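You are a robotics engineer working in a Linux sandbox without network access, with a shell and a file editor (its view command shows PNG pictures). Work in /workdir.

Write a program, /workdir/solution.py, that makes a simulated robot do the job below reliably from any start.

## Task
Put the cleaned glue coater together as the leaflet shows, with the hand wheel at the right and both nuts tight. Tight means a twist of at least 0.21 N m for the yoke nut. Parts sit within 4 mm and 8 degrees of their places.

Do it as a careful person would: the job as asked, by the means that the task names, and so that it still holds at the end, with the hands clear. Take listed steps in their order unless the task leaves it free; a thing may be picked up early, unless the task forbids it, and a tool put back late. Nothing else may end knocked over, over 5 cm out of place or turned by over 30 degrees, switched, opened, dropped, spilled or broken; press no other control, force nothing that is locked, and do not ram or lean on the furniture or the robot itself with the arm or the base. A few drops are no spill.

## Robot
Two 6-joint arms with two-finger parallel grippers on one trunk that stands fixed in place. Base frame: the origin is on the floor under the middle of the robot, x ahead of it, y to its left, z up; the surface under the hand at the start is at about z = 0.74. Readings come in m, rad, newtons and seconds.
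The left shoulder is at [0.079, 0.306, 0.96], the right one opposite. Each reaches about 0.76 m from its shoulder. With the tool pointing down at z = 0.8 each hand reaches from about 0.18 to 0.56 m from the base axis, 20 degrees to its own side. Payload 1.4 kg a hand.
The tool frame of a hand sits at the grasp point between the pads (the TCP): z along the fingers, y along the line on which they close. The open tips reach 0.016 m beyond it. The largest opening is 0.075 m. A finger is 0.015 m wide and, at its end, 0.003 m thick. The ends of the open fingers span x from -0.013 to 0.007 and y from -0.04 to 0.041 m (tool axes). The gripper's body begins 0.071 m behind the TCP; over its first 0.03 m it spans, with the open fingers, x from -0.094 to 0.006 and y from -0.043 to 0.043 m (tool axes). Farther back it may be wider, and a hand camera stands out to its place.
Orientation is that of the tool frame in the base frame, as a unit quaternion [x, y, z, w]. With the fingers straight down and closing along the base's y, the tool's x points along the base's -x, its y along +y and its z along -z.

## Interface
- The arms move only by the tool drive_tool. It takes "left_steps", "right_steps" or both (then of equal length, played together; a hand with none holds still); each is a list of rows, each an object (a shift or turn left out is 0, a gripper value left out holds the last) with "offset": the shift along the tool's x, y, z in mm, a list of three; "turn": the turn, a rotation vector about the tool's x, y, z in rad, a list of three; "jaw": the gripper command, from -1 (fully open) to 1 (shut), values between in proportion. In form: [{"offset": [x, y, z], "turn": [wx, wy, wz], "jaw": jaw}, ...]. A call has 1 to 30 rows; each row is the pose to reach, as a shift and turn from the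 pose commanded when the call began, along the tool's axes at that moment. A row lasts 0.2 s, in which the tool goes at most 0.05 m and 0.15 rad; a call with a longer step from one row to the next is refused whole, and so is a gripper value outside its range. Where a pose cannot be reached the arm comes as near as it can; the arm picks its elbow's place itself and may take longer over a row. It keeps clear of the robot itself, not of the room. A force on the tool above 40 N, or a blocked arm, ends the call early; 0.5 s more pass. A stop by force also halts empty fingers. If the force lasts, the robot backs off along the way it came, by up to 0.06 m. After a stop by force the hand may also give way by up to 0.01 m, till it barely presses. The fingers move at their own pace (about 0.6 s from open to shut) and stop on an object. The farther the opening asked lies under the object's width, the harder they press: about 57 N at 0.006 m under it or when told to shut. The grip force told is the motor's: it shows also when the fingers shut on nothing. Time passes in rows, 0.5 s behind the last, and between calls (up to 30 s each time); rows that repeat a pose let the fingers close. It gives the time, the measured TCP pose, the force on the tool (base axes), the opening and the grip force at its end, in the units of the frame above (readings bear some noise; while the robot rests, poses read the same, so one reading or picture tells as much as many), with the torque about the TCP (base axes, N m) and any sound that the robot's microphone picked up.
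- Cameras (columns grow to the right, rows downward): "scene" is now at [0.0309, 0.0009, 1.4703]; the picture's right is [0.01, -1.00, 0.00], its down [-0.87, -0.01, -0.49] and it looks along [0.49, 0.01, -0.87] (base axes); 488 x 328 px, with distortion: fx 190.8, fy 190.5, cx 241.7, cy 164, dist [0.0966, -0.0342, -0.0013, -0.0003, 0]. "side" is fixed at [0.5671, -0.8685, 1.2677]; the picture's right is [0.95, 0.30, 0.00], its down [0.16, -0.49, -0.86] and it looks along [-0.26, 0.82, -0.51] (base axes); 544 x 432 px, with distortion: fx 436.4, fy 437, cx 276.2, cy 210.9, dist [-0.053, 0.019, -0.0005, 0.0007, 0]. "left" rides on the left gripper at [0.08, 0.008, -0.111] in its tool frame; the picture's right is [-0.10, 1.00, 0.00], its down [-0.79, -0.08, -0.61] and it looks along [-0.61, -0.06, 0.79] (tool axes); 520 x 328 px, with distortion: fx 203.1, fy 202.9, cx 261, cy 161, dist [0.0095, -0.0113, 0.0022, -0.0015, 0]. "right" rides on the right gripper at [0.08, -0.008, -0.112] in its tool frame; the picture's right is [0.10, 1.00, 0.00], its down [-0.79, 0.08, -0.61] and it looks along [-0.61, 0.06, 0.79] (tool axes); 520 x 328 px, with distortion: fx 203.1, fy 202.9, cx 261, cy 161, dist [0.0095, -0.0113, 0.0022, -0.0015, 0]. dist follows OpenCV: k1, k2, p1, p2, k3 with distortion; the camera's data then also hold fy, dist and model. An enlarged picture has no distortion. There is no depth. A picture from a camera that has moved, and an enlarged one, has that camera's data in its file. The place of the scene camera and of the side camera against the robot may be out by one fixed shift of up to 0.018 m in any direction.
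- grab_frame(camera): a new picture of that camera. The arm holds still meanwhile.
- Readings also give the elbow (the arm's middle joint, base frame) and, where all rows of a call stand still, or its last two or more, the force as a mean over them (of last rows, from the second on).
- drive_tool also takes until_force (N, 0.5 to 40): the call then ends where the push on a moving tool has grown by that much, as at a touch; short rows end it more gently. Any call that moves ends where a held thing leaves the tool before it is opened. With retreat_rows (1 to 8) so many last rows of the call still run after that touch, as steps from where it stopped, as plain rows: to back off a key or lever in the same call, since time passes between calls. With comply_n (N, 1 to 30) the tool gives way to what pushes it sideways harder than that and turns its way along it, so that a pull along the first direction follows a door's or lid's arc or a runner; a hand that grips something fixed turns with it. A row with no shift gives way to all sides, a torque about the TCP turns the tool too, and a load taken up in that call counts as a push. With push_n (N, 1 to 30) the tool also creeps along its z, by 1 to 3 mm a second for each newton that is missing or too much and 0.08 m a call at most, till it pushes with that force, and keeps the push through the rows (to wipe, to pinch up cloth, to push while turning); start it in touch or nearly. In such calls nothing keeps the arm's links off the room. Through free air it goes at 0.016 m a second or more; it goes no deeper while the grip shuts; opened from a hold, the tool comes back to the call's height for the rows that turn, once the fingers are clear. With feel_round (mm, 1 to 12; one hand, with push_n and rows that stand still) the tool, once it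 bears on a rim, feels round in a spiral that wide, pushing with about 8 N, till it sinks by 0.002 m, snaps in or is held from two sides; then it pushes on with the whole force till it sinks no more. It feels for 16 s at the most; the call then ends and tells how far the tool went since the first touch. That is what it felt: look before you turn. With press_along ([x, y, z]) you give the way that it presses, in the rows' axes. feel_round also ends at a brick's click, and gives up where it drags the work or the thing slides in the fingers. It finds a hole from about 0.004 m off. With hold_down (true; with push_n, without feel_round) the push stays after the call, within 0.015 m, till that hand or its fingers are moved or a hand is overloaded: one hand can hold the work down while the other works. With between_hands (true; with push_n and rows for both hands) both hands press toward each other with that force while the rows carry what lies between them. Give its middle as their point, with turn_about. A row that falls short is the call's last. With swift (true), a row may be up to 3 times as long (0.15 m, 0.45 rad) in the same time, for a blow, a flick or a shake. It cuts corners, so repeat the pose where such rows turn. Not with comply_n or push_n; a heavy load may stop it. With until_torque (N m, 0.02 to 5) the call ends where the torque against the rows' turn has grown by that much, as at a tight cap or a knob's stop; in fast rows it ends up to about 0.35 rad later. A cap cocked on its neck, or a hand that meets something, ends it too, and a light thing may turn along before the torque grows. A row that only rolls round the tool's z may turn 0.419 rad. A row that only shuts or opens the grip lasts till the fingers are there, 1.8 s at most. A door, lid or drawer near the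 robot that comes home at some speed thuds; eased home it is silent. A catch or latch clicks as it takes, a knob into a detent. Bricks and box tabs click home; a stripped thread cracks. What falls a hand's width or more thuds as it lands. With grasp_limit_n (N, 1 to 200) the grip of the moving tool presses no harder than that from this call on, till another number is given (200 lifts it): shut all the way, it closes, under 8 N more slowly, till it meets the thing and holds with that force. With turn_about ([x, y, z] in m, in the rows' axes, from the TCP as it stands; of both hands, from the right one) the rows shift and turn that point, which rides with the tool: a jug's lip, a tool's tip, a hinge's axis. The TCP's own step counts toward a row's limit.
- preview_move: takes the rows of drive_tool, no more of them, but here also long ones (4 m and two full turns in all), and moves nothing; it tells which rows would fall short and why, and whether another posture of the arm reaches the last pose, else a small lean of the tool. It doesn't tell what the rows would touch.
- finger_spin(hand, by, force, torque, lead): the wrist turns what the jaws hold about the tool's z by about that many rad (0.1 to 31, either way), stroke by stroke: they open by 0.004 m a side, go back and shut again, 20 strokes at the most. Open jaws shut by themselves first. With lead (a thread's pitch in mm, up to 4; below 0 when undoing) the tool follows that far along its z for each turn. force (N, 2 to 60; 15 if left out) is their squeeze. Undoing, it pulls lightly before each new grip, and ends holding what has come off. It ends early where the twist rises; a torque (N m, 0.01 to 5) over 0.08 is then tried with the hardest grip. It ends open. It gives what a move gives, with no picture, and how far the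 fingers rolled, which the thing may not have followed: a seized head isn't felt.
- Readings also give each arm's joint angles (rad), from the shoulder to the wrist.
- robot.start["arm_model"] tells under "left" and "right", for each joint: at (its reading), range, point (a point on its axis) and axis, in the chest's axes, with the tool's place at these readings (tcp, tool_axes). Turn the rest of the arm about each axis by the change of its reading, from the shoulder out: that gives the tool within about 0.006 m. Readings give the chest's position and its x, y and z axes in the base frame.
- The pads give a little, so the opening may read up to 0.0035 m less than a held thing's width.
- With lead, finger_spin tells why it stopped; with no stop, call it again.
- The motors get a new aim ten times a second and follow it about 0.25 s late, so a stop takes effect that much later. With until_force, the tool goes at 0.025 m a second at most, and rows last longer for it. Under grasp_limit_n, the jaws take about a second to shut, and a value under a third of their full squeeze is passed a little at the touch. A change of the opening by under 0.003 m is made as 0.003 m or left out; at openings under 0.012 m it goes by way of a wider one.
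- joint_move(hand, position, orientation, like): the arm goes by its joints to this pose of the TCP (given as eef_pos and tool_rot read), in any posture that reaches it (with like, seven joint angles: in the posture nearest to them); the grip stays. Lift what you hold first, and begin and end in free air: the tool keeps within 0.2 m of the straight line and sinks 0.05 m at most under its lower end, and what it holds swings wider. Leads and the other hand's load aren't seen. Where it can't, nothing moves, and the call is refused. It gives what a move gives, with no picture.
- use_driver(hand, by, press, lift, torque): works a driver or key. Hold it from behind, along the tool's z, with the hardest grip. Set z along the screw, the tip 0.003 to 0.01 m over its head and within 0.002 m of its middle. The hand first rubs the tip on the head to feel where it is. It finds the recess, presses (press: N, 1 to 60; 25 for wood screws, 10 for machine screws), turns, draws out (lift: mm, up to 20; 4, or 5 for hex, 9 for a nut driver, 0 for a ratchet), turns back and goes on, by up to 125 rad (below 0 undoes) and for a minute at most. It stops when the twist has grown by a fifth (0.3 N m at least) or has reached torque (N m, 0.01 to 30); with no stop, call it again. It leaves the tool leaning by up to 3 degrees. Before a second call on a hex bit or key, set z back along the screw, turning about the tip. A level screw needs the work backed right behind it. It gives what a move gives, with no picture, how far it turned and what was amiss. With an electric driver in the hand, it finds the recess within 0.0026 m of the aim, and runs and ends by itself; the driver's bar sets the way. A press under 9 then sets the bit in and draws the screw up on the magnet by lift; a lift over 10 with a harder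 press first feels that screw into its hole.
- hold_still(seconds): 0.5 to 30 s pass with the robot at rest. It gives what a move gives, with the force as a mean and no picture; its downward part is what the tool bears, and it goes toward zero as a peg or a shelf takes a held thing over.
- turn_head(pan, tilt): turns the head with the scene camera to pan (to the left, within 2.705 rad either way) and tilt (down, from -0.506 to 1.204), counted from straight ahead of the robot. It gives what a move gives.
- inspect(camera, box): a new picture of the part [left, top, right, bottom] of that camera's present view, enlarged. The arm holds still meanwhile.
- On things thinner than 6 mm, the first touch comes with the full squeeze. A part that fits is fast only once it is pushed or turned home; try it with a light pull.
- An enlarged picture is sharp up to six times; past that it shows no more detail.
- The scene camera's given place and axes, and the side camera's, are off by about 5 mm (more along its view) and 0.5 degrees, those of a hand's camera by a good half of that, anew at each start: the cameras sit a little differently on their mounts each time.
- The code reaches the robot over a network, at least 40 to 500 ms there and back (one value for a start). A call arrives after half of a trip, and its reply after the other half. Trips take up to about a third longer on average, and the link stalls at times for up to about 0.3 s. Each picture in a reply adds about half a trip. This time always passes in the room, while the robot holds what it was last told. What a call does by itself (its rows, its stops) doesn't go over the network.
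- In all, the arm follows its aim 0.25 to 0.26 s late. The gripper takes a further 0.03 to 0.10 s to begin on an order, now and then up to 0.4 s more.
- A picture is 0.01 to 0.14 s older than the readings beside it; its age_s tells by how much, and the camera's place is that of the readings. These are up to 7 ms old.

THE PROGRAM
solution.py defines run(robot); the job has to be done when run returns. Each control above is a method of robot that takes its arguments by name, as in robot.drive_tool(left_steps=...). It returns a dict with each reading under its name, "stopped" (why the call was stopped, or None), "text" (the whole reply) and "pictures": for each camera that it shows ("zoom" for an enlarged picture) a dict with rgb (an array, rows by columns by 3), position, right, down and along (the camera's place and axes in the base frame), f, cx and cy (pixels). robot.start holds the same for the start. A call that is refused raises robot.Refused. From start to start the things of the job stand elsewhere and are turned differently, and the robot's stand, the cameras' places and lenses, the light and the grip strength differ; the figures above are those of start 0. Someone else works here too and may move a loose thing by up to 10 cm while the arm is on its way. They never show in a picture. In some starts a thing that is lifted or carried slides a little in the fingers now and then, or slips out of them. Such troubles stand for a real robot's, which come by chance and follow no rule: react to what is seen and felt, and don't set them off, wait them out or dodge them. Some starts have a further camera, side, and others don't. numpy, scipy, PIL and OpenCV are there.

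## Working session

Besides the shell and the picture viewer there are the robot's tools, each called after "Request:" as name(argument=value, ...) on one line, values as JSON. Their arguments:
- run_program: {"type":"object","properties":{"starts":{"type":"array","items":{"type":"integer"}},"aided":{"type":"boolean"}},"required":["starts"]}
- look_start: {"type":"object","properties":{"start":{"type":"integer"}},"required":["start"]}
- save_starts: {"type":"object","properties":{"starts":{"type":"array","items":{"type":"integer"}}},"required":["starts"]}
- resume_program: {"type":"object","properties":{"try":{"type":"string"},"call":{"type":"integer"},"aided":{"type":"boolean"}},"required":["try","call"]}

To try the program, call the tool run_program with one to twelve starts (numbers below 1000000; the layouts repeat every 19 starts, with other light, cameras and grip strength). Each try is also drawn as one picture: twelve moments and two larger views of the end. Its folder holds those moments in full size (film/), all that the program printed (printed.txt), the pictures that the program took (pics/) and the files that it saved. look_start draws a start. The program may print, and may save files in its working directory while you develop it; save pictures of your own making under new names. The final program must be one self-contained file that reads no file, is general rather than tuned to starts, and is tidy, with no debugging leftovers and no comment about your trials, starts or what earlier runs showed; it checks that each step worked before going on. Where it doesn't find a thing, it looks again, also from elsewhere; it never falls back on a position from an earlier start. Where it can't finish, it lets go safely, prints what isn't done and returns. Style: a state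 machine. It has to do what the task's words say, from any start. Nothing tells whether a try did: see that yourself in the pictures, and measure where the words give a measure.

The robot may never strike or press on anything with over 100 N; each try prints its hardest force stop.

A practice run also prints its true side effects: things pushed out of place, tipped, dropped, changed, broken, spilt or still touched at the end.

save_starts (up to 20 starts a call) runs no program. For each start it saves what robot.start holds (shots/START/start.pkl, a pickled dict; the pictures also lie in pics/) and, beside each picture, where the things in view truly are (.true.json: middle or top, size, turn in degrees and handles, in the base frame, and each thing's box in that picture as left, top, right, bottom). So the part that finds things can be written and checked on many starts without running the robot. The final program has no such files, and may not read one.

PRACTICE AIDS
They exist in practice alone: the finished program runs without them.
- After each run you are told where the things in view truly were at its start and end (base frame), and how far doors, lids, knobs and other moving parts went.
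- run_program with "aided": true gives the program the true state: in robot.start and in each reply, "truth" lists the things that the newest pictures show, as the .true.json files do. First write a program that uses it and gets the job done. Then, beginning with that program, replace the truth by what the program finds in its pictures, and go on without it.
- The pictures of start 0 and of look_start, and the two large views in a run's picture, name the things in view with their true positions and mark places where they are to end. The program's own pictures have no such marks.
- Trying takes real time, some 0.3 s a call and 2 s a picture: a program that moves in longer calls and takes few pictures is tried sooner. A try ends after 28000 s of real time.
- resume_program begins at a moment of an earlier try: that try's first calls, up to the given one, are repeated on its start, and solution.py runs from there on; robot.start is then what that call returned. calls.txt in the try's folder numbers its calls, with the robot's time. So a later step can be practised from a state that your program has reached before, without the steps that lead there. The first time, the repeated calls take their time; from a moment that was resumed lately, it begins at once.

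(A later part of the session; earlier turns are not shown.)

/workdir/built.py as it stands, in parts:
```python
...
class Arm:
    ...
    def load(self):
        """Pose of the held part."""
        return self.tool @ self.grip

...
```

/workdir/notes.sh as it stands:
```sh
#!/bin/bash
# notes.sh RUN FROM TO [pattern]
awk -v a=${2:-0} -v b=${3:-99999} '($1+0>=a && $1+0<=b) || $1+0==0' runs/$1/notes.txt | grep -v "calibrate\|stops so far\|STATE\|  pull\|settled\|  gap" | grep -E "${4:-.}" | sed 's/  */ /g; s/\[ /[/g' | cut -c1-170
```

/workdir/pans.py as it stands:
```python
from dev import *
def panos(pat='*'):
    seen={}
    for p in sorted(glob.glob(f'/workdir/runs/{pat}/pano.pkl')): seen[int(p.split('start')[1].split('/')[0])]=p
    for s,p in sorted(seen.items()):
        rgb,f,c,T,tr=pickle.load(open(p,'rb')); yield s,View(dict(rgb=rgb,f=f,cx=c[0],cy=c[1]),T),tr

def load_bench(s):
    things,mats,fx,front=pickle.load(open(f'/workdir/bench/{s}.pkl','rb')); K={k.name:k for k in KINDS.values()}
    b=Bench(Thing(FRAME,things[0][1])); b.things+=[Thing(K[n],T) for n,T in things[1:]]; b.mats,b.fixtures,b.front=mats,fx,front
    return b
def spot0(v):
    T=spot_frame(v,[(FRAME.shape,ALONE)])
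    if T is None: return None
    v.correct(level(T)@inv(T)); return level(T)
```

```bash
cd /workdir; ./notes.sh 036_start58 838 975 | head -70
```

```text
838 RAKE [-59.23 -9.581 0. ] 60.0 [0.16 1.399 0.878 -0.228 1.357 -1.708]
841 recognise nut 0.84 514.39 [1.5 -2.7 -0.9 0.4 0.2 -0.7]
845 over [-0.1 1.4 4.9 0. -0. 0.1]
846 touch [-2.4 1. -4.7 -0.1 0.8 0.1]
847 dragged [-68.1 -10.2 -18.7 -0.5 2.9 -0. ]
849 TRUE yoke nut [0.762, -0.19, 0.754] 90
849 TRUE yoke nut [0.437, 0.005, 0.879] 0
853 recognise nut 0.82 521.06 [23.4 6.2 3.9 32.1 -85.1 1.4]
853 RAKE [-59.237 -9.539 0. ] 57.5 [0.09 1.286 0.952 -0.151 1.525 1.003]
855 recognise nut 0.87 495.46 [1.2 -1.9 0.5 1.2 1.6 -0.4]
858 over [0.2 -0.2 5.5 0. 0. -0.1]
859 touch [-1.5 -0.4 -1.2 -0. 0.6 -0.1]
860 dragged [-76.6 -9.5 -26.3 -1. 4.9 0.5]
862 TRUE yoke nut [0.762, -0.19, 0.754] 90
862 TRUE yoke nut [0.437, 0.005, 0.879] 0
866 recognise nut 0.89 526.19 [43.7 7.9 -1.1 0.3 -0.6 -0.1]
866 RAKE [-59.254 -9.433 0. ] 57.5 [0.081 1.3 0.952 -0.165 1.519 1.174]
869 recognise nut 0.85 482.45 [-3. 0.8 0.8 -0.3 0.5 0.3]
871 over [0.2 -0.4 5.8 0. 0. 0. ]
872 touch [-0.4 -0.4 -1.6 0. 0.1 0. ]
873 dragged [-75.2 -9.4 -26.4 -0.8 4.6 0.4]
875 TRUE yoke nut [0.762, -0.19, 0.754] 90
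875 TRUE yoke nut [0.437, 0.005, 0.879] 0
879 recognise nut 0.83 514.31 [42.6 6.4 2.5 3.5 0.8 0.8]
879 PLAN nut 2 right 29.4 -6.85 53.12 2.16
881 take nut 0.72 [-1.1 -0.2 -1.8 -3.1 -1. -0.7]
888 grip 0.88 601.27 [-1.1 0.3 0.3 0.2 2.7 -0.4]
888 TROUBLE the right arm finds no free way
891 grip 0.89 525.14 [-0.1 0. 0.1 -0. -0.1 -0.1]
894 grip 0.93 579.08 [0.7 -0.1 -1.4 -0.1 -0.8 -0. ]
895 set down [-0.6 1.8 0.6 0.8 0.5 0.3]
914 follow frame 0.7 [0.2 2.4 0.6 -0. 0. -0. ]
914 PLAN nut 1 left 29.4 -1.65 20.0 20.12
917 take nut 0.99 [0.9 -0.3 1.8 0.1 0.2 0.3]
924 grip 0.94 551.64 [-1.2 -0. 0.9 -0.6 -0.1 1. ]
927 grip 0.9 487.57 [-0.1 -0. 0.2 -0.1 -0.1 0.3]
928 frame 0.81 [1.3 2.3 1.4 -0.1 -0. 0.2]
931 descend [-0.72 -0.598 7.388]
932 grip 0.9 487.52 [-0. -0. 0. 0.1 0.1 0.1]
933 frame 0.81 [-0. -0.5 -0.1 -0. -0. -0. ]
938 stir [0. 0.] [-0.543 -0.666 2.825] [-0.721 -1.868 -1.198]
939 at [-1.862 0.892] [-0.609 0.483 -5.25 ] 0.17
941 grip 0.91 490.45 [-0. 0. 0. 0.1 0. 0.1]
942 frame 0.79 [-0. 0.5 -0.2 0. -0. -0. ]
942 depth [-0.234 0.197 -5.589] [0.2 0.2 0.1]
943 down 8.5 [0.558 0.992 7.541]
950 frame 0.8 [1.4 2.9 0.8 -0.1 -0.1 0.2]
953 frame 0.74 [0.5 3.3 1.1 0.1 0.1 0.2]
953 CHECK nut 0.81 1782.29 [0.4 0.2 7.1 0.6 -0.1 -0.1] 0.13
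954 TRUE yoke nut [-78. -22. 147.] 159.0 0
954 TRUE yoke nut [78. 22. 139.] -144.0 0
954 STROKES 1 21 0.2
957 frame 0.77 [1.2 2.4 -0.1 0. -0.1 -0. ]
957 nut 0.6 7.88
964 turn 20 0.02 7.88 [0.3 -0.7 -0.9 -0.4 -0. 0.9]
969 turn 20 0.0 7.36 [0.6 -0.1 -0.3 -0.6 -0. 1. ]
975 turn 20 -0.02 6.84 [-0. -0.1 -0.5 -0.5 -0.2 0.7]
```

```bash
cd /workdir && for s in 51 66 69 54; do echo == $s; awk '/ PULL \[/{f=1} f&&/STATE CHOOSE/{f=0} f' runs/033_start$s/notes.txt | grep -v "STATE\|TEXT" | sed 's/  */ /g; s/\[ /[/g' | cut -c1-130 | head -32; done
```

```text
== 51
63 PULL [0.573 -0.021 0.74 ] [0.463 0.029 0.74 ] ('right', np.float64(0.012), array([0.078, 0.024, 0.044]))
65 take frame 0.77 [2.7 0.6 2.1 0.3 -0.4 -0.1]
69 settled [1.1 0.1 0.5 0. -0.4 0. ]
70 gap 12.0 12.0
71 pull 7.78 [110.7 -46.2 2.6 1.3 -2.1 -0.1]
72 pull 9.61 [108. -45.3 2.9 1.3 -1.8 -0.1]
73 pull 11.18 [104.1 -42.9 3.2 1.4 -1.3 -0.8]
74 pull 12.66 [99.5 -40.6 2.8 1.5 -0.6 -1.5]
75 pull 14.26 [95.8 -38.3 2.8 1.8 -0.7 -1.2]
76 pull 15.28 [88.5 -34.5 2.6 1.9 -0.1 -1.2]
77 pull 16.11 [80.6 -28.6 2.7 2.1 -0.1 -0.9]
78 pull 16.43 [69.3 -22. 2.9 2.3 0.3 -0.4]
79 pull 16.56 [56.5 -15.8 3.5 2.5 0.4 -0.3]
80 pull 16.68 [43.2 -10.4 3.2 2.7 0.5 -0.3]
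81 pull 16.72 [29.3 -5.2 4.1 2.8 0.6 0.1]
82 pull 16.7 [14.7 -1.2 3.8 2.7 0.8 0.1]
83 pull 17.08 [2.6 0.8 4.1 2.6 0.8 -0.4]
89 find frame 0.77 [9.4 -15. 2.4 0.2 -0.5 -8.2]
90 TRUE [0.472 0.022 0.74 ] 177.0 0 believed [0.477 0.011 0.742] 176.45
90 PULL [0.477 0.011 0.742] [0.463 0.029 0.74 ] ('left', np.float64(0.049), array([0. , -0.057, 0.034]))
93 take frame 0.74 [-2.1 2.9 -3.9 0.1 0.4 0.2]
97 settled [-0.6 -0.2 -0.3 -0. 0.1 -0.1]
98 gap 49.0 49.0
99 pull 7.7 [11.9 -10.7 1.7 -2.5 -1.2 -0.3]
100 pull 9.71 [10.4 -9.9 1.8 -2.5 -1.3 -0.2]
101 pull 11.56 [8.9 -8.5 1.5 -2.3 -1.3 0.1]
102 pull 13.25 [8. -7.9 1.8 -2.2 -1.2 0.3]
103 pull 14.42 [6.1 -4.9 2. -1.8 -0.9 0.4]
104 pull 15.38 [4.8 -4.2 1.4 -1.6 -0.6 0.4]
105 pull 16.33 [5. -3.9 1.4 -1.5 -0.7 0.4]
106 STOPPED stopped in row 3 (left hand): the arm was blocked; the commanded pose is now the measured one
106 TROUBLE the left arm was stopped: stopped in row 3 (left hand): the arm was blocked; the commanded pose is now the measured on
== 66
68 PULL [0.475 0.025 0.74 ] [0.385 0.025 0.74 ] ('left', np.float64(0.049), array([0. , -0.057, 0.034]))
71 take frame 0.8 [0.9 1. -0.7 -0. -0. 0.3]
73 settled [0.4 1. 0.1 0.2 0.2 -0.1]
74 gap 49.0 49.0
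75 pull 7.7 [87.2 -0.9 1.9 -0.6 -2.1 -0.2]
76 pull 9.71 [85.6 -1.4 1.8 -0.7 -2.5 -0.3]
77 pull 11.84 [84.8 -1.4 2.1 -0.7 -3.1 -0.3]
78 pull 13.96 [83.9 -1.8 1. -0.7 -3. -0.4]
79 pull 16.05 [82.9 -2.4 1. -0.7 -2.9 -0.6]
80 pull 18.08 [81.4 -1.8 0.8 -0.6 -2.6 -0.6]
81 STOPPED stopped in row 5 (left hand): the arm was blocked; the commanded pose is now the measured one
81 TROUBLE the left arm was stopped: stopped in row 5 (left hand): the arm was blocked; the commanded pose is now the measured one
82 TRUE [0.47 0.019 0.74 ] -94.0 0 believed [0.476 0.026 0.739] -94.2
104 PULL [0.462 0.024 0.74 ] [0.385 0.025 0.74 ] ('left', np.float64(0.049), array([-0. , -0.055, 0.034]))
108 take frame 0.74 [-0.7 0.8 -0.8 -0.1 -0. -0.2]
110 settled [-0.2 0.7 -0.7 0.3 0. 0.1]
111 gap 49.0 49.0
112 pull 7.71 [72.7 -1.1 1.8 -0.6 -1.9 0.1]
113 pull 9.79 [71.6 -1.5 2. -0.8 -2.7 -0.1]
114 pull 11.95 [71. -1.6 1.7 -0.7 -2.6 -0.1]
115 pull 14.02 [69.8 -1.8 0.9 -0.7 -2.5 -0.3]
116 pull 15.65 [65.7 -1.1 1.5 -0.6 -2.3 -0.4]
117 pull 16.78 [58.2 -1.2 1.6 -0.5 -1.7 -0.4]
118 pull 17.18 [45.9 -0.2 1.3 -0.4 -1. -0.4]
119 pull 17.82 [35.2 0. 2. -0.5 -0.9 -0.7]
120 pull 17.8 [20. 0.6 1.1 -0.3 0. -0.7]
121 pull 18.08 [6.9 0.4 1.4 -0.3 0.1 -0.5]
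122 pull 18.25 [1.1 -0.3 1.9 -0.3 0.3 -0.3]
128 find frame 0.74 [0.2 0.4 0.5 -0.2 -0. -0.1]
129 TRUE [0.403 0.021 0.74 ] -94.0 0 believed [0.393 0.026 0.741] -94.28
== 69
82 PULL [0.566 0.014 0.74 ] [0.386 0.024 0.74 ] ('left', np.float64(0.049), array([0. , -0.06 , 0.035]))
84 take frame 0.75 [2.1 1.5 1.3 -0.1 -0.2 0.4]
88 settled [-0.4 0.1 -1.7 0.1 -0.2 -0.1]
89 gap 49.0 49.0
90 pull 7.93 [179.8 -10.8 2.9 -0.1 -2.5 -0.4]
91 pull 9.92 [178.1 -10.9 1.9 0. -2.3 -0.5]
92 pull 12.01 [177.1 -10.8 2.3 -0.2 -2.6 -0.6]
93 pull 14.19 [176.6 -10.6 2. -0.2 -2.5 -0.6]
94 pull 15.75 [172. -11.1 1.3 -0. -1.7 -0.5]
95 pull 16.53 [162.2 -10.5 1.4 -0. -0.8 -0.6]
96 pull 16.95 [150. -10. 1.6 -0. -0.5 -0.7]
97 pull 17.32 [137.5 -9.6 1.1 0.1 -0.2 -0.5]
98 pull 17.66 [124.7 -9.7 0.7 0.1 -0.1 -0.2]
99 pull 17.77 [110.5 -8. 0.8 0.1 -0. -0.2]
100 pull 17.7 [95.1 -6.9 0.5 0.1 0.3 -0. ]
101 pull 17.75 [80.4 -6.3 0.8 0. 0.4 -0.2]
102 pull 17.65 [64.8 -5. 0.9 0.2 0.6 -0.1]
103 pull 17.61 [49.6 -3.6 0.9 0.2 0.4 0. ]
104 pull 17.72 [35.4 -3. 1.4 -0. 0.3 -0.2]
105 pull 17.63 [19.8 -1.2 1.1 0.1 0.6 -0.3]
106 pull 17.56 [4.4 -0.7 1.3 0.1 0.7 -0.2]
107 pull 16.94 [-3.9 1.4 1. 0.4 1. -0.2]
108 STOPPED stopped in row 30 (left hand): the arm was blocked; the commanded pose is now the measured one
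108 TROUBLE the left arm was stopped: stopped in row 30 (left hand): the arm was blocked; the commanded pose is now the measured o
109 TRUE [0.396 0.026 0.74 ] -89.0 0 believed [0.568 0.016 0.741] -89.07
== 54
68 PULL [0.571 0.008 0.74 ] [0.471 0.018 0.74 ] ('left', np.float64(0.049), array([0. , -0.061, 0.034]))
70 take frame 0.76 [1.4 1.5 0.8 -0. -0.2 0.2]
74 settled [1.2 -1.1 2.9 -0. -0.2 -0.1]
75 gap 49.0 49.0
76 pull 7.96 [99.3 -10. 1.8 -1.5 -1.9 -0. ]
77 pull 9.96 [97.7 -9.2 1.8 -1.5 -1.8 -0. ]
78 pull 11.84 [95.2 -10. 2.3 -1.9 -1.9 0.4]
79 pull 13.73 [92.8 -9.1 1.6 -1.9 -1.7 0.6]
80 pull 15.21 [87.8 -8.5 0.6 -2. -1.3 0.9]
81 pull 16.32 [80.3 -7.1 1.1 -1.9 -0.6 1. ]
82 pull 16.89 [69.1 -5.5 2. -1.7 0.1 0.8]
83 pull 17.33 [57.2 -3.4 2.5 -1.8 0.3 0.9]
84 pull 18.18 [47.9 -2.5 4.1 -2. -0.1 0.5]
85 pull 18.82 [37.2 -1.1 5.5 -2.1 0.2 0.5]
86 STOPPED stopped in row 5 (left hand): the held thing left the tool; the commanded pose is now the measured one
86 TROUBLE the frame has slipped
87 TRUE [0.512 0.007 0.74 ] -144.0 0 believed [0.572 0.009 0.741] -148.27
108 PULL [0.511 0.015 0.74 ] [0.471 0.015 0.74 ] ('right', np.float64(0.012), array([0.078, -0.023, 0.044]))
112 take frame 0.74 [1.1 -0.2 0.5 -0.2 -0.5 0.2]
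116 settled [2.8 0.7 1. 0.4 -0.4 -0.2]
117 gap 12.0 12.0
118 pull 7.78 [38. -0.5 1.3 0.3 -1.4 0.4]
119 pull 9.92 [37.3 -0.1 1.5 0.3 -1.7 0.6]
120 pull 11.95 [35.8 0.3 0.9 0.4 -1.5 0.7]
121 pull 13.44 [30.7 0.9 1. 0.4 -1.5 0.7]
122 pull 14.38 [22. 1.1 1. 0.3 -0.8 0.4]
123 pull 15.24 [12.7 0.7 1. 0.3 -0.6 0.3]
124 pull 15.75 [3.4 0.8 1. 0.3 -0.2 0.3]
130 find frame 0.74 [2.5 -3.2 2.1 -0. -0.6 -0.7]
131 TRUE [0.481 0.006 0.74 ] -145.0 0 believed [0.48 0.014 0.742] -144.43
```

```bash
cd /workdir && grep -n "PLAN\|TROUBLE\|FETCH" runs/033_start54/notes.txt | cut -c1-120; a=$(grep "PLAN steel" runs/033_start54/notes.txt | head -1 | cut -d' ' -f1); ./notes.sh 033_start54 $a 9999 "PLAN|stir|catch|depth|descend|TROUBLE|down|CHECK|TRUE| at " | head -120
```

```text
104:86 TROUBLE the frame has slipped
129:131 PLAN trough 1 left 55.6 -4.39 10.36 10.43
175:225 PLAN lower bearing 1 right 20.0 -3.29 0.53 0.55
199:264 PLAN lower bearing 2 right 20.0 -7.3 20.53 20.0
209:279 PLAN lower bearing 1 left 20.0 -4.41 30.0 30.36
234:322 PLAN steel roller 1 left 40.0 -2.97 15.03 25.36
346:519 TROUBLE the steel roller does not go in
358:547 PLAN steel roller 1 left 40.0 -3.67 15.0 25.36
380:585 PLAN middle bearing 1 right 20.0 -2.62 0.36 0.55
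403:623 PLAN middle bearing 3 right 42.0 -9.65 25.44 25.0
413:638 PLAN middle bearing 2 left 20.0 -6.69 40.0 50.0
423:653 PLAN middle bearing 1 left 20.0 -4.04 35.0 35.36
448:697 PLAN rubber roller 1 left 40.0 -1.66 20.38 21.05
470:736 PLAN upper bearing 1 right 20.0 -4.1 4.62 4.66
502:788 PLAN upper bearing 2 right 20.0 -6.98 20.31 20.0
512:802 PLAN upper bearing 1 left 20.0 -4.53 30.0 30.36
537:843 PLAN sleeve 1 right 16.0 -3.6 5.68 4.66
563:885 PLAN sleeve 2 right 16.0 -6.37 14.93 15.0
573:900 PLAN sleeve 1 left 16.0 -4.65 35.0 35.36
581:911 PLAN sleeve 1 left 16.0 -6.25 51.14 50.36
615:964 PLAN yoke 1 left 26.3 -4.63 35.26 35.36
638:1001 PLAN nut 1 right 29.4 -1.95 35.11 35.48
745:1190 PLAN nut 1 right 29.4 -5.23 50.01 50.48
848:1407 PLAN feed table 1 left 44.0 -5.53 18.91 43.09
322 TRUE lower bearing [78. 1. 36.] 1.0 0
322 TRUE lower bearing [-77. 1. 36.] 1.0 0
322 PLAN steel roller 1 left 40.0 -2.97 15.03 25.36
339 descend [-1.758 3.639 10.853]
346 stir [0. 0.] [-4.954 5.491 9.731] [-5. 5.281 8.358]
347 at [-1.862 0.892] [-6.671 4.867 8.002] 1.51
348 at [2.895 0.379] [-3.881 4.538 7.606] -5.0
349 at [-3.532 0.562] [-6.543 2.557 7.19 ] 1.5
350 at [2.587 -3.219] [-4.189 3.688 7.119] 0.95
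351 at [1.563 4.345] [-3.215 -0.366 5.792] -2.9
352 at [-5.058 0. ] [-4.052 2.341 8.048] 2.34
360 stir [-0.516 -0.473] [-0.828 1.396 7.984] [-1.446 2.763 7.202]
361 at [-2.378 0.42 ] [-2.509 1.722 8.373] 1.12
362 at [2.379 -0.094] [-1.585 2.554 7.701] -3.14
363 at [-4.048 0.089] [-2.524 0.223 7.67 ] 0.37
364 at [2.071 -3.692] [-2.669 3.016 8.077] -0.51
365 at [1.047 3.872] [-1.555 0.85 8.326] -1.43
366 at [-5.574 -0.473] [-1.87 1.825 8.799] 2.3
376 catch [3. -0.] [0. 0.] [-0.455 1.992 11.645]
384 stir [0.738 -0.962] [2.667 1.608 12.692] [2.716 1.897 11.427]
385 at [-1.125 -0.07 ] [2.086 0.398 12.685] 1.81
386 at [3.633 -0.583] [0.86 0.984 11.024] -1.91
387 at [-2.794 -0.4 ] [2.506 -0.378 13.04 ] 0.86
388 at [3.325 -4.181] [0.237 2.164 12.453] -1.57
389 at [2.3 3.383] [2.561 0.177 12.087] 1.33
390 at [-4.32 -0.962] [1.471 1.119 13.185] 2.08
398 stir [-1.379 0.244] [-3.485 5.646 15.381] [-5.391 5.744 14.39 ]
399 at [-3.241 1.137] [-4.194 2.545 13.612] 0.86
400 at [1.517 0.623] [-7.301 1.76 11.468] -2.27
401 at [-4.911 0.806] [-5.585 1.446 13.375] 0.53
402 at [1.208 -2.975] [-7.583 3.766 13.027] 2.63
403 at [0.184 4.589] [-5.071 -0.256 12.135] -3.31
404 at [-6.437 0.244] [-5.343 2.403 14.604] 2.16
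414 catch [-3. 0.] [0. 0.] [-7.098 5.508 12.466]
422 stir [-0.445 -1.656] [-6.934 5.01 13.143] [-6.094 5.633 12.783]
423 at [-2.308 -0.763] [-6.887 1.641 11.075] 0.19
424 at [2.45 -1.277] [-6.939 3.702 10.944] -6.16
425 at [-3.978 -1.093] [-7.77 2.525 12.91 ] 2.98
426 at [2.141 -4.875] [-8.175 4.438 11.644] 2.21
427 at [1.117 2.689] [-6.3 0.997 11.217] -6.41
428 at [-5.503 -1.656] [-6.758 2.776 12.536] 4.43
436 stir [-0.853 1.644] [-6.912 1.973 11.34 ] [-7.46 3.105 11.153]
437 at [-2.715 2.536] [-7.755 1.152 11.738] -3.43
438 at [2.042 2.023] [-7.26 2.631 11.266] -1.81
439 at [-4.385 2.206] [-8.837 1.202 12.274] -1.69
440 at [1.734 -1.575] [-8.864 5.173 12.169] 4.03
441 at [0.71 5.989] [-7.416 0.061 10.951] -5.64
442 at [-5.911 1.644] [-7.883 3.203 13.196] 1.56
452 catch [3. -0.] [0. 0.] [-8.769 5.881 11.795]
460 stir [-1.941 -0.801] [-7.954 3.283 12.018] [-8.501 4.448 11.838]
461 at [-3.803 0.092] [-8.578 1.733 11.372] -0.58
462 at [0.954 -0.421] [-7.501 3.646 11.67 ] -5.13
463 at [-5.473 -0.238] [-8.516 0.818 13.109] 0.56
464 at [0.646 -4.02 ] [-7.991 3.795 11.631] 1.84
465 at [-0.379 3.544] [-7.937 0.468 11.119] -6.07
466 at [-6.999 -0.801] [-8.225 2.573 13.263] 3.37
474 stir [0.939 2.005] [-7.71 4.178 12.074] [-8.052 4.842 10.714]
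475 at [-0.923 2.897] [-7.865 1.483 10.775] -4.28
476 at [3.834 2.384] [-6.571 3.422 10.891] -2.38
477 at [-2.593 2.567] [-8.034 0.877 12.094] -2.52
478 at [3.526 -1.215] [-7.504 4.688 11.26 ] 4.9
479 at [2.502 6.349] [-7.82 1.596 11.194] -8.1
480 at [-4.119 2.005] [-7.605 3.861 12.646] 1.86
490 catch [-3. 0.] [0. 0.] [-5.873 6.973 13.098]
498 stir [-2.097 1.217] [-4.153 4.653 13.1 ] [-4.391 5.117 12.268]
499 at [-3.96 2.109] [-6.287 1.889 10.912] -1.2
500 at [0.798 1.596] [-5.461 4.397 11.296] -3.59
501 at [-5.63 1.779] [-7.356 0.927 11.807] -1.11
502 at [0.489 -2.002] [-7.341 5.294 11.479] 1.53
503 at [-0.535 5.562] [-5.859 0.565 10.891] -3.32
504 at [-7.155 1.217] [-7.417 3.392 12.377] 2.18
512 stir [2.465 0.541] [-7.226 4.955 11.251] [-7.644 6.249 10.588]
513 at [0.603 1.433] [-7.993 3.136 10.522] -2.18
514 at [5.361 0.92 ] [-5.578 3.705 10.133] -4.18
515 at [-1.067 1.103] [-7.616 1.718 11.137] -0.42
516 at [5.052 -2.678] [-7.188 5.396 11.092] 4.48
517 at [4.028 4.886] [-5.392 -0.36 9.715] -7.09
518 at [-2.593 0.541] [-5.711 2.475 11.882] 1.93
519 TROUBLE the steel roller does not go in
526 set down [7. -7.2 1. -0. -1.5 0.8]
547 PLAN steel roller 1 left 40.0 -3.67 15.0 25.36
565 descend [-2.884 3.749 10.867]
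572 stir [0. 0.] [-0.257 1.504 4.681] [0.578 -0.735 -4.464]
575 depth [0.682 0.021 -4.468] [-0.1 0.1 0. ]
584 CHECK steel roller 0.75 1475.72 [1.3 0.3 0.2 0.2 -0.1 -0.2] 0.28
585 TRUE steel roller [13. 0. 44.] 0.0 32
585 PLAN middle bearing 1 right 20.0 -2.62 0.36 0.55
603 descend [-1.379 0.357 11.538]
608 stir [0. 0.] [0.505 0.133 4.053] [1.479 0.464 -7.149]
611 depth [0.359 0.438 -7.566] [-0.3 0.1 0.7]
612 down 0.0 [3.931 0.296 -1.46 ]
622 CHECK middle bearing 0.72 1622.93 [0.4 0.3 0.1 -0.1 0. -0.4] 0.17
623 TRUE middle bearing [77. 0. 65.] -1.0 0
623 PLAN middle bearing 3 right 42.0 -9.65 25.44 25.0
635 set down [-0.7 2.9 1.3 0.4 -0.5 0.4]
638 PLAN middle bearing 2 left 20.0 -6.69 40.0 50.0
650 set down [3.4 0.5 0.1 -0. -0.2 -0.1]
653 PLAN middle bearing 1 left 20.0 -4.04 35.0 35.36
670 descend [-1.44 0.456 10.764]
677 stir [0. 0.] [-0.082 -0.363 3.838] [-0.891 0.886 -3.718]
678 at [-1.862 0.892] [-1.479 0.344 -7.316] -0.33
681 depth [0. 1.699 -7.897] [0.5 -0.1 0.4]
682 down 0.0 [-1.584 2.588 0.016]
696 CHECK middle bearing 0.84 1601.67 [-0.2 0.2 0.1 0.1 -0. -0.8] 0.12
697 TRUE middle bearing [-79. 1. 65.] 179.0 180
697 TRUE middle bearing [77. 0. 65.] -1.0 0
697 PLAN rubber roller 1 left 40.0 -1.66 20.38 21.05
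714 descend [-2.314 1.129 10.213]
721 stir [0. 0.] [0.875 0.354 2.912] [1.431 -1.079 -5.817]
724 depth [1.175 -0.658 -4.873] [-0.1 0.3 -0.1]
735 CHECK rubber roller 0.79 1470.71 [1.2 -0.1 -0. -0.7 -0.3 -0.4] 0.25
736 TRUE rubber roller [1. -0. 85.] 179.0 47
736 PLAN upper bearing 1 right 20.0 -4.1 4.62 4.66
748 descend [0.226 0.086 9.425]
755 stir [0. 0.] [4.031 -1.018 -0.009] [-1.799 -0.378 -0.089]
756 at [-1.862 0.892] [-2.671 1.159 0.075] -0.11
757 at [2.895 0.379] [-0.813 3.53 -0.956] -3.61
758 at [-3.532 0.562] [-3.866 1.378 -1.116] 0.75
759 at [2.587 -3.219] [-1.407 3.487 -1.135] -1.09
760 at [1.563 4.345] [-0.189 6.718 -0.665] -2.45
```

```bash
cd /workdir && ./notes.sh 033_start54 322 400 "grip|frame|take|descend"; ./notes.sh 033_start54 547 575 "grip|frame|take|descend"; cat view.py | head -40; OMP_NUM_THREADS=1 python3 view.py 033_start54 3 1 340 341 354 355 566 567
```

```text
325 take steel roller 0.67 [0.6 -0.3 2.4 -0.6 -0.9 0.3]
332 grip 0.72 654.37 [0.2 -0.3 0.6 0. -0. 0.1]
334 grip 0.75 650.33 [0.5 0.1 1.4 0. -3.4 0.1]
335 frame 0.79 [0.4 -1.1 0.2 -0.5 0.4 -0.1]
339 descend [-1.758 3.639 10.853]
340 grip 0.72 205.31 [0.2 0.1 0.2 0. -0.2 0.1]
341 frame 0.76 [-1. -1. -0.4 -0.1 -0.1 -0.3]
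354 grip 0.76 258.57 [0.2 -0. 0.3 -0.1 -0.4 -0.1]
355 frame 0.77 [0.7 1.1 -0.1 -0. -0. 0.1]
368 grip 0.76 246.0 [0.2 0. 0.5 -0. -2.4 0.1]
369 frame 0.78 [0.2 -0.1 -0.2 0. 0. 0.1]
378 grip 0.8 286.99 [0.2 -0. 0.9 -0.1 -1.2 -0. ]
379 frame 0.78 [-0. 0.4 -0.1 0. -0. -0. ]
392 grip 0.8 314.96 [0.1 -0. 0.5 -0. -0.5 -0. ]
393 frame 0.78 [0.8 0.6 -0. -0.1 0.1 0.1]
547 follow frame 0.68 [0.3 -0.2 -1.5 0.1 0.4 -0.5]
550 take steel roller 0.67 [1. -0.6 -1.1 1.5 1.1 2.5]
557 grip 0.75 645.41 [0.2 -0.1 0.4 -0.2 -0.2 -0.6]
560 grip 0.78 623.18 [0.1 -0.1 -0.2 0.1 0.1 0.1]
561 frame 0.79 [0.2 -2.4 -0.2 -0.4 0.3 -0.5]
565 descend [-2.884 3.749 10.867]
566 grip 0.74 183.77 [0.1 -0.2 0.1 0. 0. 0. ]
567 frame 0.76 [0.6 1.4 0. -0.1 0. 0.1]
574 grip 0.73 124.56 [0.1 0.1 0.1 -0. 0. -0.1]
575 frame 0.77 [0.4 0.2 0.7 0.1 -0. 0. ]
from dev import *
def loadrun(name): return pickle.load(open(glob.glob(f'/workdir/runs/{name}/trace.pkl')[0],'rb'))
SH={**{n:k.shape for n,k in KINDS.items()},'f1':FINGER_SCREENS[1],'f-1':FINGER_SCREENS[-1],'palm':PALM_SCREEN}
def getview(D,key):
    n,jpg,f,c,T,*sc=D['jpg'][key]; return View(dict(rgb=cv2.imdecode(jpg,1),f=f,cx=c[0],cy=c[1]),T,[(SH[a],p,w) for a,p,w in (sc[0] if sc else [])])
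def shown(D,n,scale=1.0,plain=False):
    out={}; best={}
    for F in D['fits']:
        if F[0]==n:
            for key in F[1]:
                k=(key,F[2][0][0])
                if k not in best or F[6]>best[k][6]: best[k]=F
    for (key,name),F in best.items():
        v=getview(D,key)
        out[key]=draw(v,[] if plain else [(SH[nm],F[4]@p) for nm,p in F[2] if nm],scale,[(SH[a],p,w) for a,p,w in F[7] if a],im=out.get(key),col=(0,255,255) if key not in out else (255,0,255))
        cv2.putText(out[key],str(n),(3,14),0,0.5,(0,255,255),1)
    return list(out.values())
if __name__=='__main__':
    D=loadrun(sys.argv[1]); ims=[]
    for n in sys.argv[4:]: ims+=shown(D,abs(int(n)),float(sys.argv[3]),int(n)<0)
    mont(ims,'v/a.png',int(sys.argv[2]),1.0)
```

View /workdir/v/a.png

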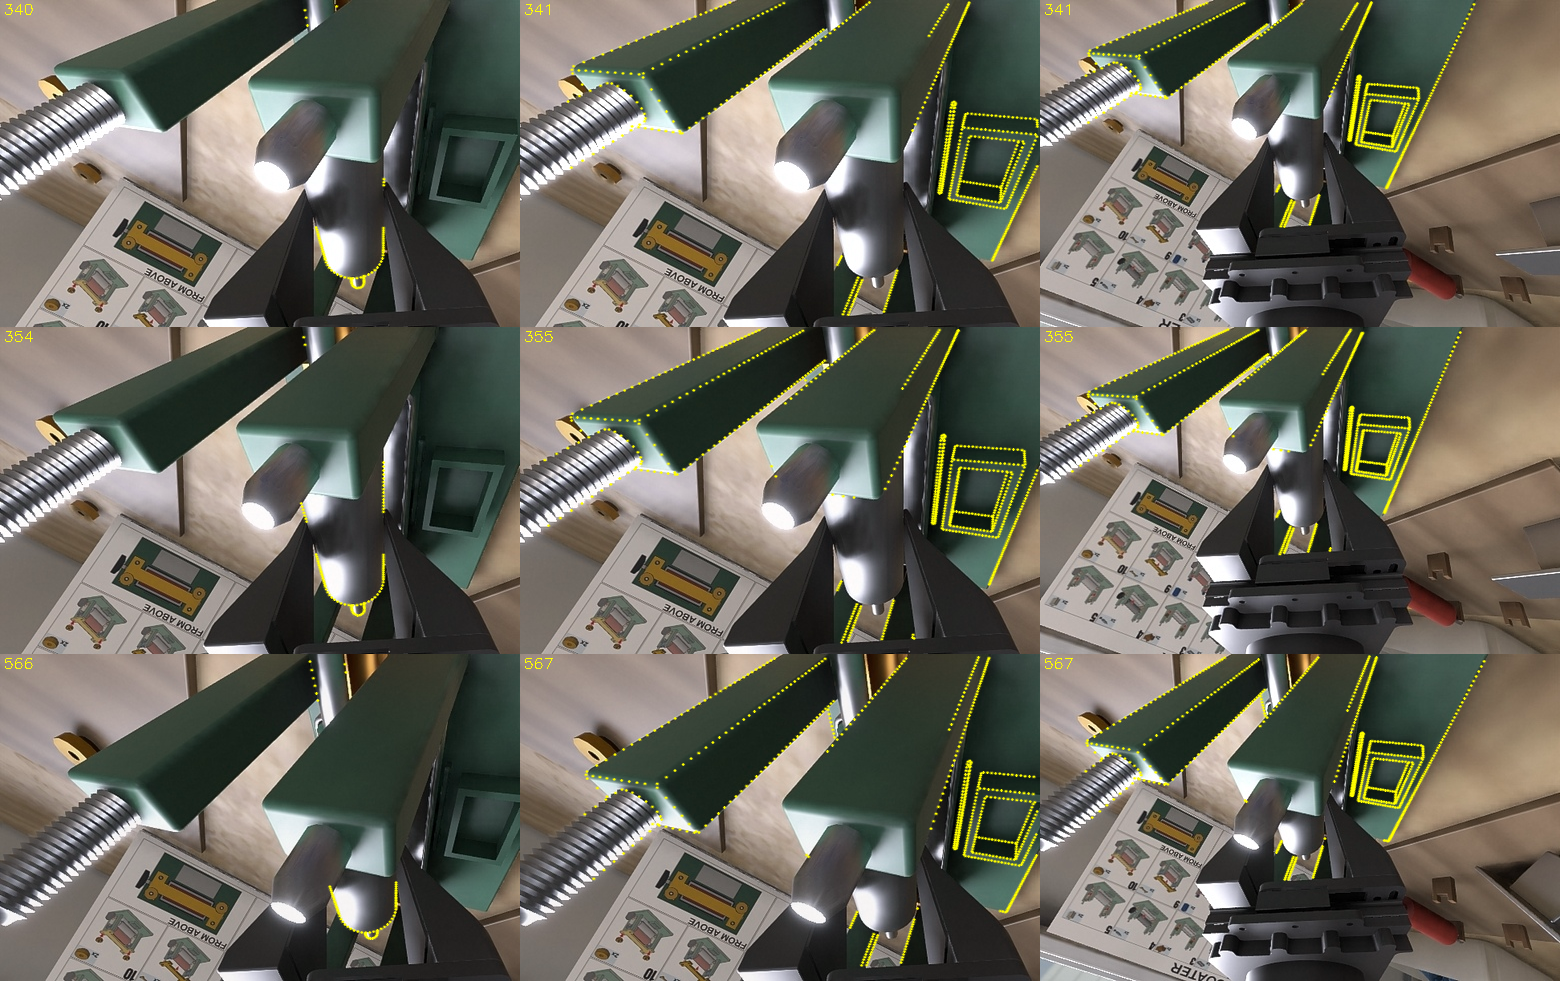

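```bash
cd /workdir && ./notes.sh 033_start60 0 260 "trough|TROUBLE|PULL|follow|forget" | head -60; ./notes.sh 033_start63 900 1215 "TROUBLE|STOPPED|nut |STROKES|turn" | head -60
```

```text
21 candidate trough 0.3 0.32 0.36 0.83 [0.49 0.381 0.76 ]
21 candidate trough 0.51 0.58 0.26 0.83 [0.394 0.437 0.76 ]
21 candidate trough 0.12 0.25 0.18 0.72 [0.559 0.301 0.76 ]
21 candidate trough 0.07 0.33 0.04 0.16 [0.324 0.295 0.751]
21 candidate trough 0.22 0.31 0.23 0.7 [0.541 0.35 0.76 ]
21 candidate trough 0.3 0.32 0.36 0.83 [0.49 0.381 0.76 ]
21 candidate trough 0.15 0.27 0.19 0.49 [0.556 0.3 0.76 ]
21 candidate trough 0.1 0.13 0.16 0.13 [0.61 -0.233 0.76 ]
21 candidate trough 0.11 0.19 0.18 0.28 [0.514 -0.167 0.76 ]
21 candidate trough 0.51 0.58 0.26 0.83 [0.394 0.437 0.76 ]
21 candidate trough 0.16 0.4 0.06 0.16 [0.326 -0.266 0.756]
21 candidate trough 0.12 0.16 0.16 0.17 [0.607 -0.237 0.76 ]
64 follow frame 0.77 [0.3 0.1 -0.4 0. 0. 0. ]
64 PULL [0.531 0.068 0.74 ] [0.391 0.058 0.74 ] ('left', np.float64(0.049), array([-0. , -0.046, 0.034]))
94 TROUBLE no trough is in sight
112 follow frame 0.75 [-0.6 0.3 -0.7 0.1 0.1 -0. ]
112 candidate trough 0.51 0.58 0.26 0.82 [0.393 0.435 0.763]
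112 candidate trough 0.27 0.3 0.23 0.29 [0.409 0.468 0.766]
112 candidate trough 0.23 0.42 0.04 0.0 [0.438 0.17 0.767]
112 candidate trough 0.25 0.44 0.05 0.02 [0.427 -0.051 0.768]
112 candidate trough 0.51 0.58 0.26 0.82 [0.393 0.436 0.761]
112 candidate trough 0.36 0.47 0.1 0.05 [0.406 -0.108 0.763]
112 candidate trough 0.29 0.54 0.01 0.01 [0.428 0.012 0.765]
112 candidate trough 0.34 0.44 0.09 0.01 [0.371 -0.138 0.761]
112 candidate trough 0.51 0.58 0.26 0.82 [0.393 0.436 0.761]
112 candidate trough 0.45 0.41 0.3 0.22 [0.373 0.307 0.762]
112 candidate trough 0.34 0.42 0.11 0.04 [0.547 -0.108 0.761]
112 candidate trough 0.38 0.49 0.09 0.04 [0.399 -0.107 0.76 ]
115 candidate trough 0.82 0.81 0.2 0.19 [0.379 0.06 0.766]
115 candidate trough 0.25 0.49 0.12 0.5 [0.381 -0.065 0.765]
115 candidate trough 0.32 0.56 0.12 0.51 [0.413 -0.041 0.77 ]
120 recognise trough 0.41 574.07 [-6. -8.9 -4.4 0.7 -0.1 0.5]
120 TROUBLE the trough is not where it was
138 follow frame 0.75 [-0.6 0.3 -0.7 0.1 0.1 -0. ]
138 candidate trough 0.51 0.58 0.26 0.83 [0.392 0.435 0.763]
138 candidate trough 0.27 0.3 0.23 0.29 [0.402 0.472 0.76 ]
138 candidate trough 0.07 0.26 0.15 0.57 [0.42 0.406 0.76 ]
138 candidate trough 0.24 0.43 0.04 0.0 [0.439 0.17 0.769]
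138 candidate trough 0.51 0.58 0.26 0.83 [0.393 0.436 0.761]
138 candidate trough 0.31 0.5 0.05 0.03 [0.435 -0.052 0.769]
138 candidate trough 0.35 0.49 0.1 0.1 [0.409 -0.107 0.764]
138 candidate trough 0.33 0.43 0.09 0.01 [0.371 -0.138 0.762]
138 candidate trough 0.51 0.58 0.26 0.83 [0.393 0.436 0.761]
138 candidate trough 0.46 0.42 0.3 0.22 [0.374 0.308 0.761]
138 candidate trough 0.3 0.55 0.01 0.01 [0.428 0.012 0.765]
138 candidate trough 0.35 0.46 0.09 0.04 [0.398 -0.106 0.761]
141 candidate trough 0.38 0.78 0.01 0.02 [0.379 0.059 0.766]
143 candidate trough 0.11 0.49 0.02 0.02 [0.392 0.087 0.766]
143 candidate trough 0.19 0.3 0.12 0.11 [0.611 -0.107 0.76 ]
143 candidate trough 0.85 0.98 0.07 0.0 [0.439 0.183 0.758]
148 recognise trough 0.25 121.53 [-44.8 -88.2 -8. -0.8 -2.1 -82.3]
148 TROUBLE the trough is not where it was
167 follow frame 0.76 [-0.6 0.3 -0.7 0.1 0.1 -0. ]
167 candidate trough 0.5 0.57 0.26 0.82 [0.394 0.437 0.76 ]
167 candidate trough 0.27 0.3 0.23 0.29 [0.409 0.468 0.766]
167 candidate trough 0.08 0.42 0.04 0.0 [0.439 0.17 0.767]
167 candidate trough 0.31 0.5 0.05 0.02 [0.435 -0.052 0.769]
167 candidate trough 0.5 0.57 0.26 0.82 [0.394 0.437 0.76 ]
167 candidate trough 0.36 0.47 0.1 0.05 [0.406 -0.108 0.763]
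167 candidate trough 0.29 0.53 0.01 0.01 [0.428 0.012 0.765]
903 turn 20 0.03 3.24 [-0.7 0.4 -0.9 0.5 0.4 1. ]
908 turn 20 0.0 2.72 [-0.7 1.2 -0.7 0.4 0.4 1. ]
911 nut 0.58 2.32
914 turn 20 0.04 2.32 [-0.8 0.4 -2.3 0.6 0.4 1.1]
917 nut 0.57 1.99
921 turn 20 -0.05 1.99 [-0.7 1.4 -0.7 0.3 0.3 0.8]
924 nut 0.56 1.43
927 turn 20 0.64 1.43 [-3.8 1.2 -2.3 0. -0. 5.3]
930 nut 0.58 0.84
933 turn 2 0.86 0.84 [-2.7 -1.1 -2.1 -1.2 1.1 6.3]
936 nut 0.51 0.67
937 PLAN nut 1 right 29.4 -2.89 35.0 34.93
940 take nut 0.87 [1.1 -1.1 2.1 1.1 -0.8 6.5]
978 CHECK nut 0.9 1384.6 [0.4 -0. 7.9 -0.4 -0.3 -0.4] 0.12
979 TRUE yoke nut [78. 23. 147.] -68.0 0
979 TRUE yoke nut [-78. -22. 139.] -169.0 0
979 STROKES 1 21 20.37
984 nut 0.68 8.0
990 turn 20 0.1 8.0 [0.1 -3.6 0.9 -0.5 0.2 0.9]
996 turn 20 -0.02 7.48 [-0.3 -4.2 -1.8 -0.5 0.3 0.4]
1001 turn 20 0.07 6.96 [0. -3.5 -0.9 -0.5 0.2 0.8]
1004 nut 0.63 5.97
1008 turn 20 -0.06 5.97 [0.1 -2.2 -0.4 -0. 0.3 0.5]
1013 turn 20 0.06 5.45 [0.1 -1.7 1.3 -0.4 -0. 0.9]
1018 turn 20 0.04 4.93 [0.6 -1.4 -3.1 -0.3 0.3 1. ]
1021 nut 0.64 4.37
1025 turn 20 -0.02 4.37 [0.6 -1.4 0.5 -0.4 0.3 1. ]
1029 turn 20 -0.03 3.85 [0.6 -2.7 -0.5 -0.7 0.1 0.7]
1036 turn 20 0.01 3.33 [0.4 -1.7 -1.2 -0.5 0.4 1. ]
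1039 nut 0.68 2.81
1042 turn 20 0.01 2.81 [0.2 -2.6 -1.3 -0.2 0.4 0.9]
1045 nut 0.7 2.34
1048 turn 20 -0.03 2.34 [0.2 -2.4 -2.2 -0.2 0.2 0.6]
1051 nut 0.68 1.78
1054 turn 20 0.03 1.78 [0.1 -2.7 0.8 -0.8 0.3 1.1]
1057 nut 0.71 1.34
1063 turn 16 -0.02 1.34 [0.4 -1.1 0.8 -0.4 0.3 1.1]
1064 turn 18 -0.01 1.34 [0.5 -1. -0.2 -0.4 0.4 1.1]
1065 turn 20 -0.02 1.34 [0.4 -1.4 0.7 -0.3 0.3 1. ]
1068 nut 0.76 0.89
1072 turn 2 0.04 0.89 [0.8 -1.7 1.1 -0.2 -0.1 1.1]
1073 turn 4 -0.04 0.89 [1.9 -0.6 1. -0.2 -0.1 0.9]
1074 turn 6 -0.06 0.89 [2. -0.3 0.6 -0.1 0.2 0.9]
1075 turn 8 -0.12 0.89 [1.8 -1.2 0.2 -0.1 0.3 0.5]
1076 turn 10 -0.12 0.89 [1.7 -1.9 0.7 -0.2 0.2 0.5]
1077 turn 12 -0.07 0.89 [1.1 -1.6 -0.8 -0.4 0.1 0.7]
1078 turn 14 -0.08 0.89 [0.8 -2. -0.8 -0.6 0.1 0.6]
1079 turn 16 -0.05 0.89 [0.4 -2.3 -0.7 -0.4 0.2 0.7]
1080 turn 18 -0.03 0.89 [0.3 -2.6 -0.9 -0.6 0.2 0.7]
1081 turn 20 -0.01 0.89 [0.4 -2.4 -0.3 -0.5 0.1 0.8]
1084 nut 0.7 0.41
1088 turn 2 0.03 0.41 [0.9 -1. -2. -0.2 0.2 1.2]
1089 turn 4 -0.01 0.41 [1.3 -0.4 -1.9 -0.2 0.3 1.1]
1090 turn 6 -0.02 0.41 [1.1 -1.5 -1.7 -0.4 0.3 1.1]
1091 turn 8 0.05 0.41 [0.8 -1.7 -2. -0.3 0.3 1.4]
1092 turn 10 0.04 0.41 [0.9 -1.7 -2.3 -0.3 0.5 1.4]
1093 turn 12 0.21 0.41 [0.4 -1.5 -3.9 -0.2 0.7 2.3]
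1094 turn 13 0.24 0.41 [0.6 -1.1 -3.2 -0.4 0.3 2.4]
1095 turn 14 0.27 0.41 [1. -2.7 -3.3 -0.3 0.1 2.3]
1096 turn 15 0.35 0.41 [0.2 -1.8 -3. -0.3 0.7 2.9]
```

```bash
cd /workdir && OMP_NUM_THREADS=1 python3 det.py 60 && python3 -c "
import cv2,numpy as np,pickle
rgb=pickle.load(open('runs/033_start60/pano.pkl','rb'))[0][...,::-1]
a=cv2.imread('v/det60.png'); o=cv2.imread('v/odd60.png'); print(a.shape)
h,w=a.shape[:2]
cv2.imwrite('v/a.png',np.hstack([x[:, :w//2] for x in (rgb,a,o)]))
"; ./notes.sh 033_start60 167 200 "trough|TROUBLE" | tail; ./notes.sh 033_start63 1096 1150 | head -30
```

```text
60 frame 0.8 deg front 196 mm -0.4 deg 15 t 1 37 ['glue trough 99 at [0.385, 0.437, 0.76] tilt 0', 'lower bearing 9 at [0.487, -0.122, 0.757] tilt 0']
(946, 2272, 3)
179 candidate trough 0.14 0.19 0.12 0.0 [0.494 -0.351 0.76 ]
179 candidate trough 0.38 0.62 0.04 0.09 [0.322 -0.319 0.753]
181 candidate trough 0.09 0.12 0.13 0.0 [0.65 -0.322 0.76 ]
181 candidate trough -0.02 0.03 0.12 0.0 [0.54 -0.305 0.76 ]
181 candidate trough -0.01 0.14 0.06 0.0 [0.795 -0.331 0.759]
181 candidate trough 0.11 0.24 0.07 0.01 [0.652 -0.122 0.761]
185 candidate trough 0.87 0.72 0.48 0.18 [0.395 0.433 0.761]
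190 recognise trough 0.69 2013.63 [0.4 5.6 -1. 0.8 -3.4 0.6]
190 PLAN trough 1 left 55.6 -2.3 4.65 4.84
192 take trough 0.71 [0.2 0.5 -3.2 1. 1.5 -0.3]
1096 turn 15 0.35 0.41 [0.2 -1.8 -3. -0.3 0.7 2.9]
1097 turn 16 0.9 0.41 [0.2 -1.8 -2.9 -0.2 1.1 5.7]
1100 frame 0.73 [-1.1 -0.3 0.1 0. 0.2 -0.1]
1100 nut 0.52 0.06
1106 turn 2 0.35 0.06 [3.3 0.7 -1.4 -0.5 -0.5 3.2]
1107 turn 3 0.05 0.06 [3.6 0.1 -1. -0.1 -0.6 1.6]
1108 turn 5 1.03 0.06 [4.9 -0.3 -1.5 -1.1 -0.9 6.9]
1111 frame 0.71 [-0.6 -1.1 1.3 -0.2 0. -0. ]
1111 nut 0.6 0.7
1115 turn 2 0.45 0.7 [2.5 -0.4 3.2 -1.2 -0.6 3.6]
1116 turn 3 0.13 0.7 [0.6 -0.7 2.4 -0.8 -0.2 1.9]
1117 turn 5 1.05 0.7 [2.7 -0.5 2.8 -1.2 -0.8 6.8]
1120 frame 0.64 [-0.6 -0.2 -0.1 -0.1 -0.1 0.3]
1120 nut 0.6 0.44
1124 turn 2 0.57 0.44 [4.1 0.3 -0.2 -0.8 -0.4 4.3]
1127 frame 0.78 [-0.6 -0.6 1.1 0.1 0.2 -0.6]
1127 nut 0.59 0.33
1128 STROKES 0 21 0.47
1132 frame 0.76 [-0.8 2.4 -0.7 0.3 0.1 0.6]
1132 nut 0.53 1.48
1138 STOPPED stopped in row 12 (right hand): the held thing left the tool; the commanded pose is now the measured one
1138 TROUBLE the right arm was stopped: stopped in row 12 (right hand): the held thing left the tool; the commanded pose is now the measured one
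```

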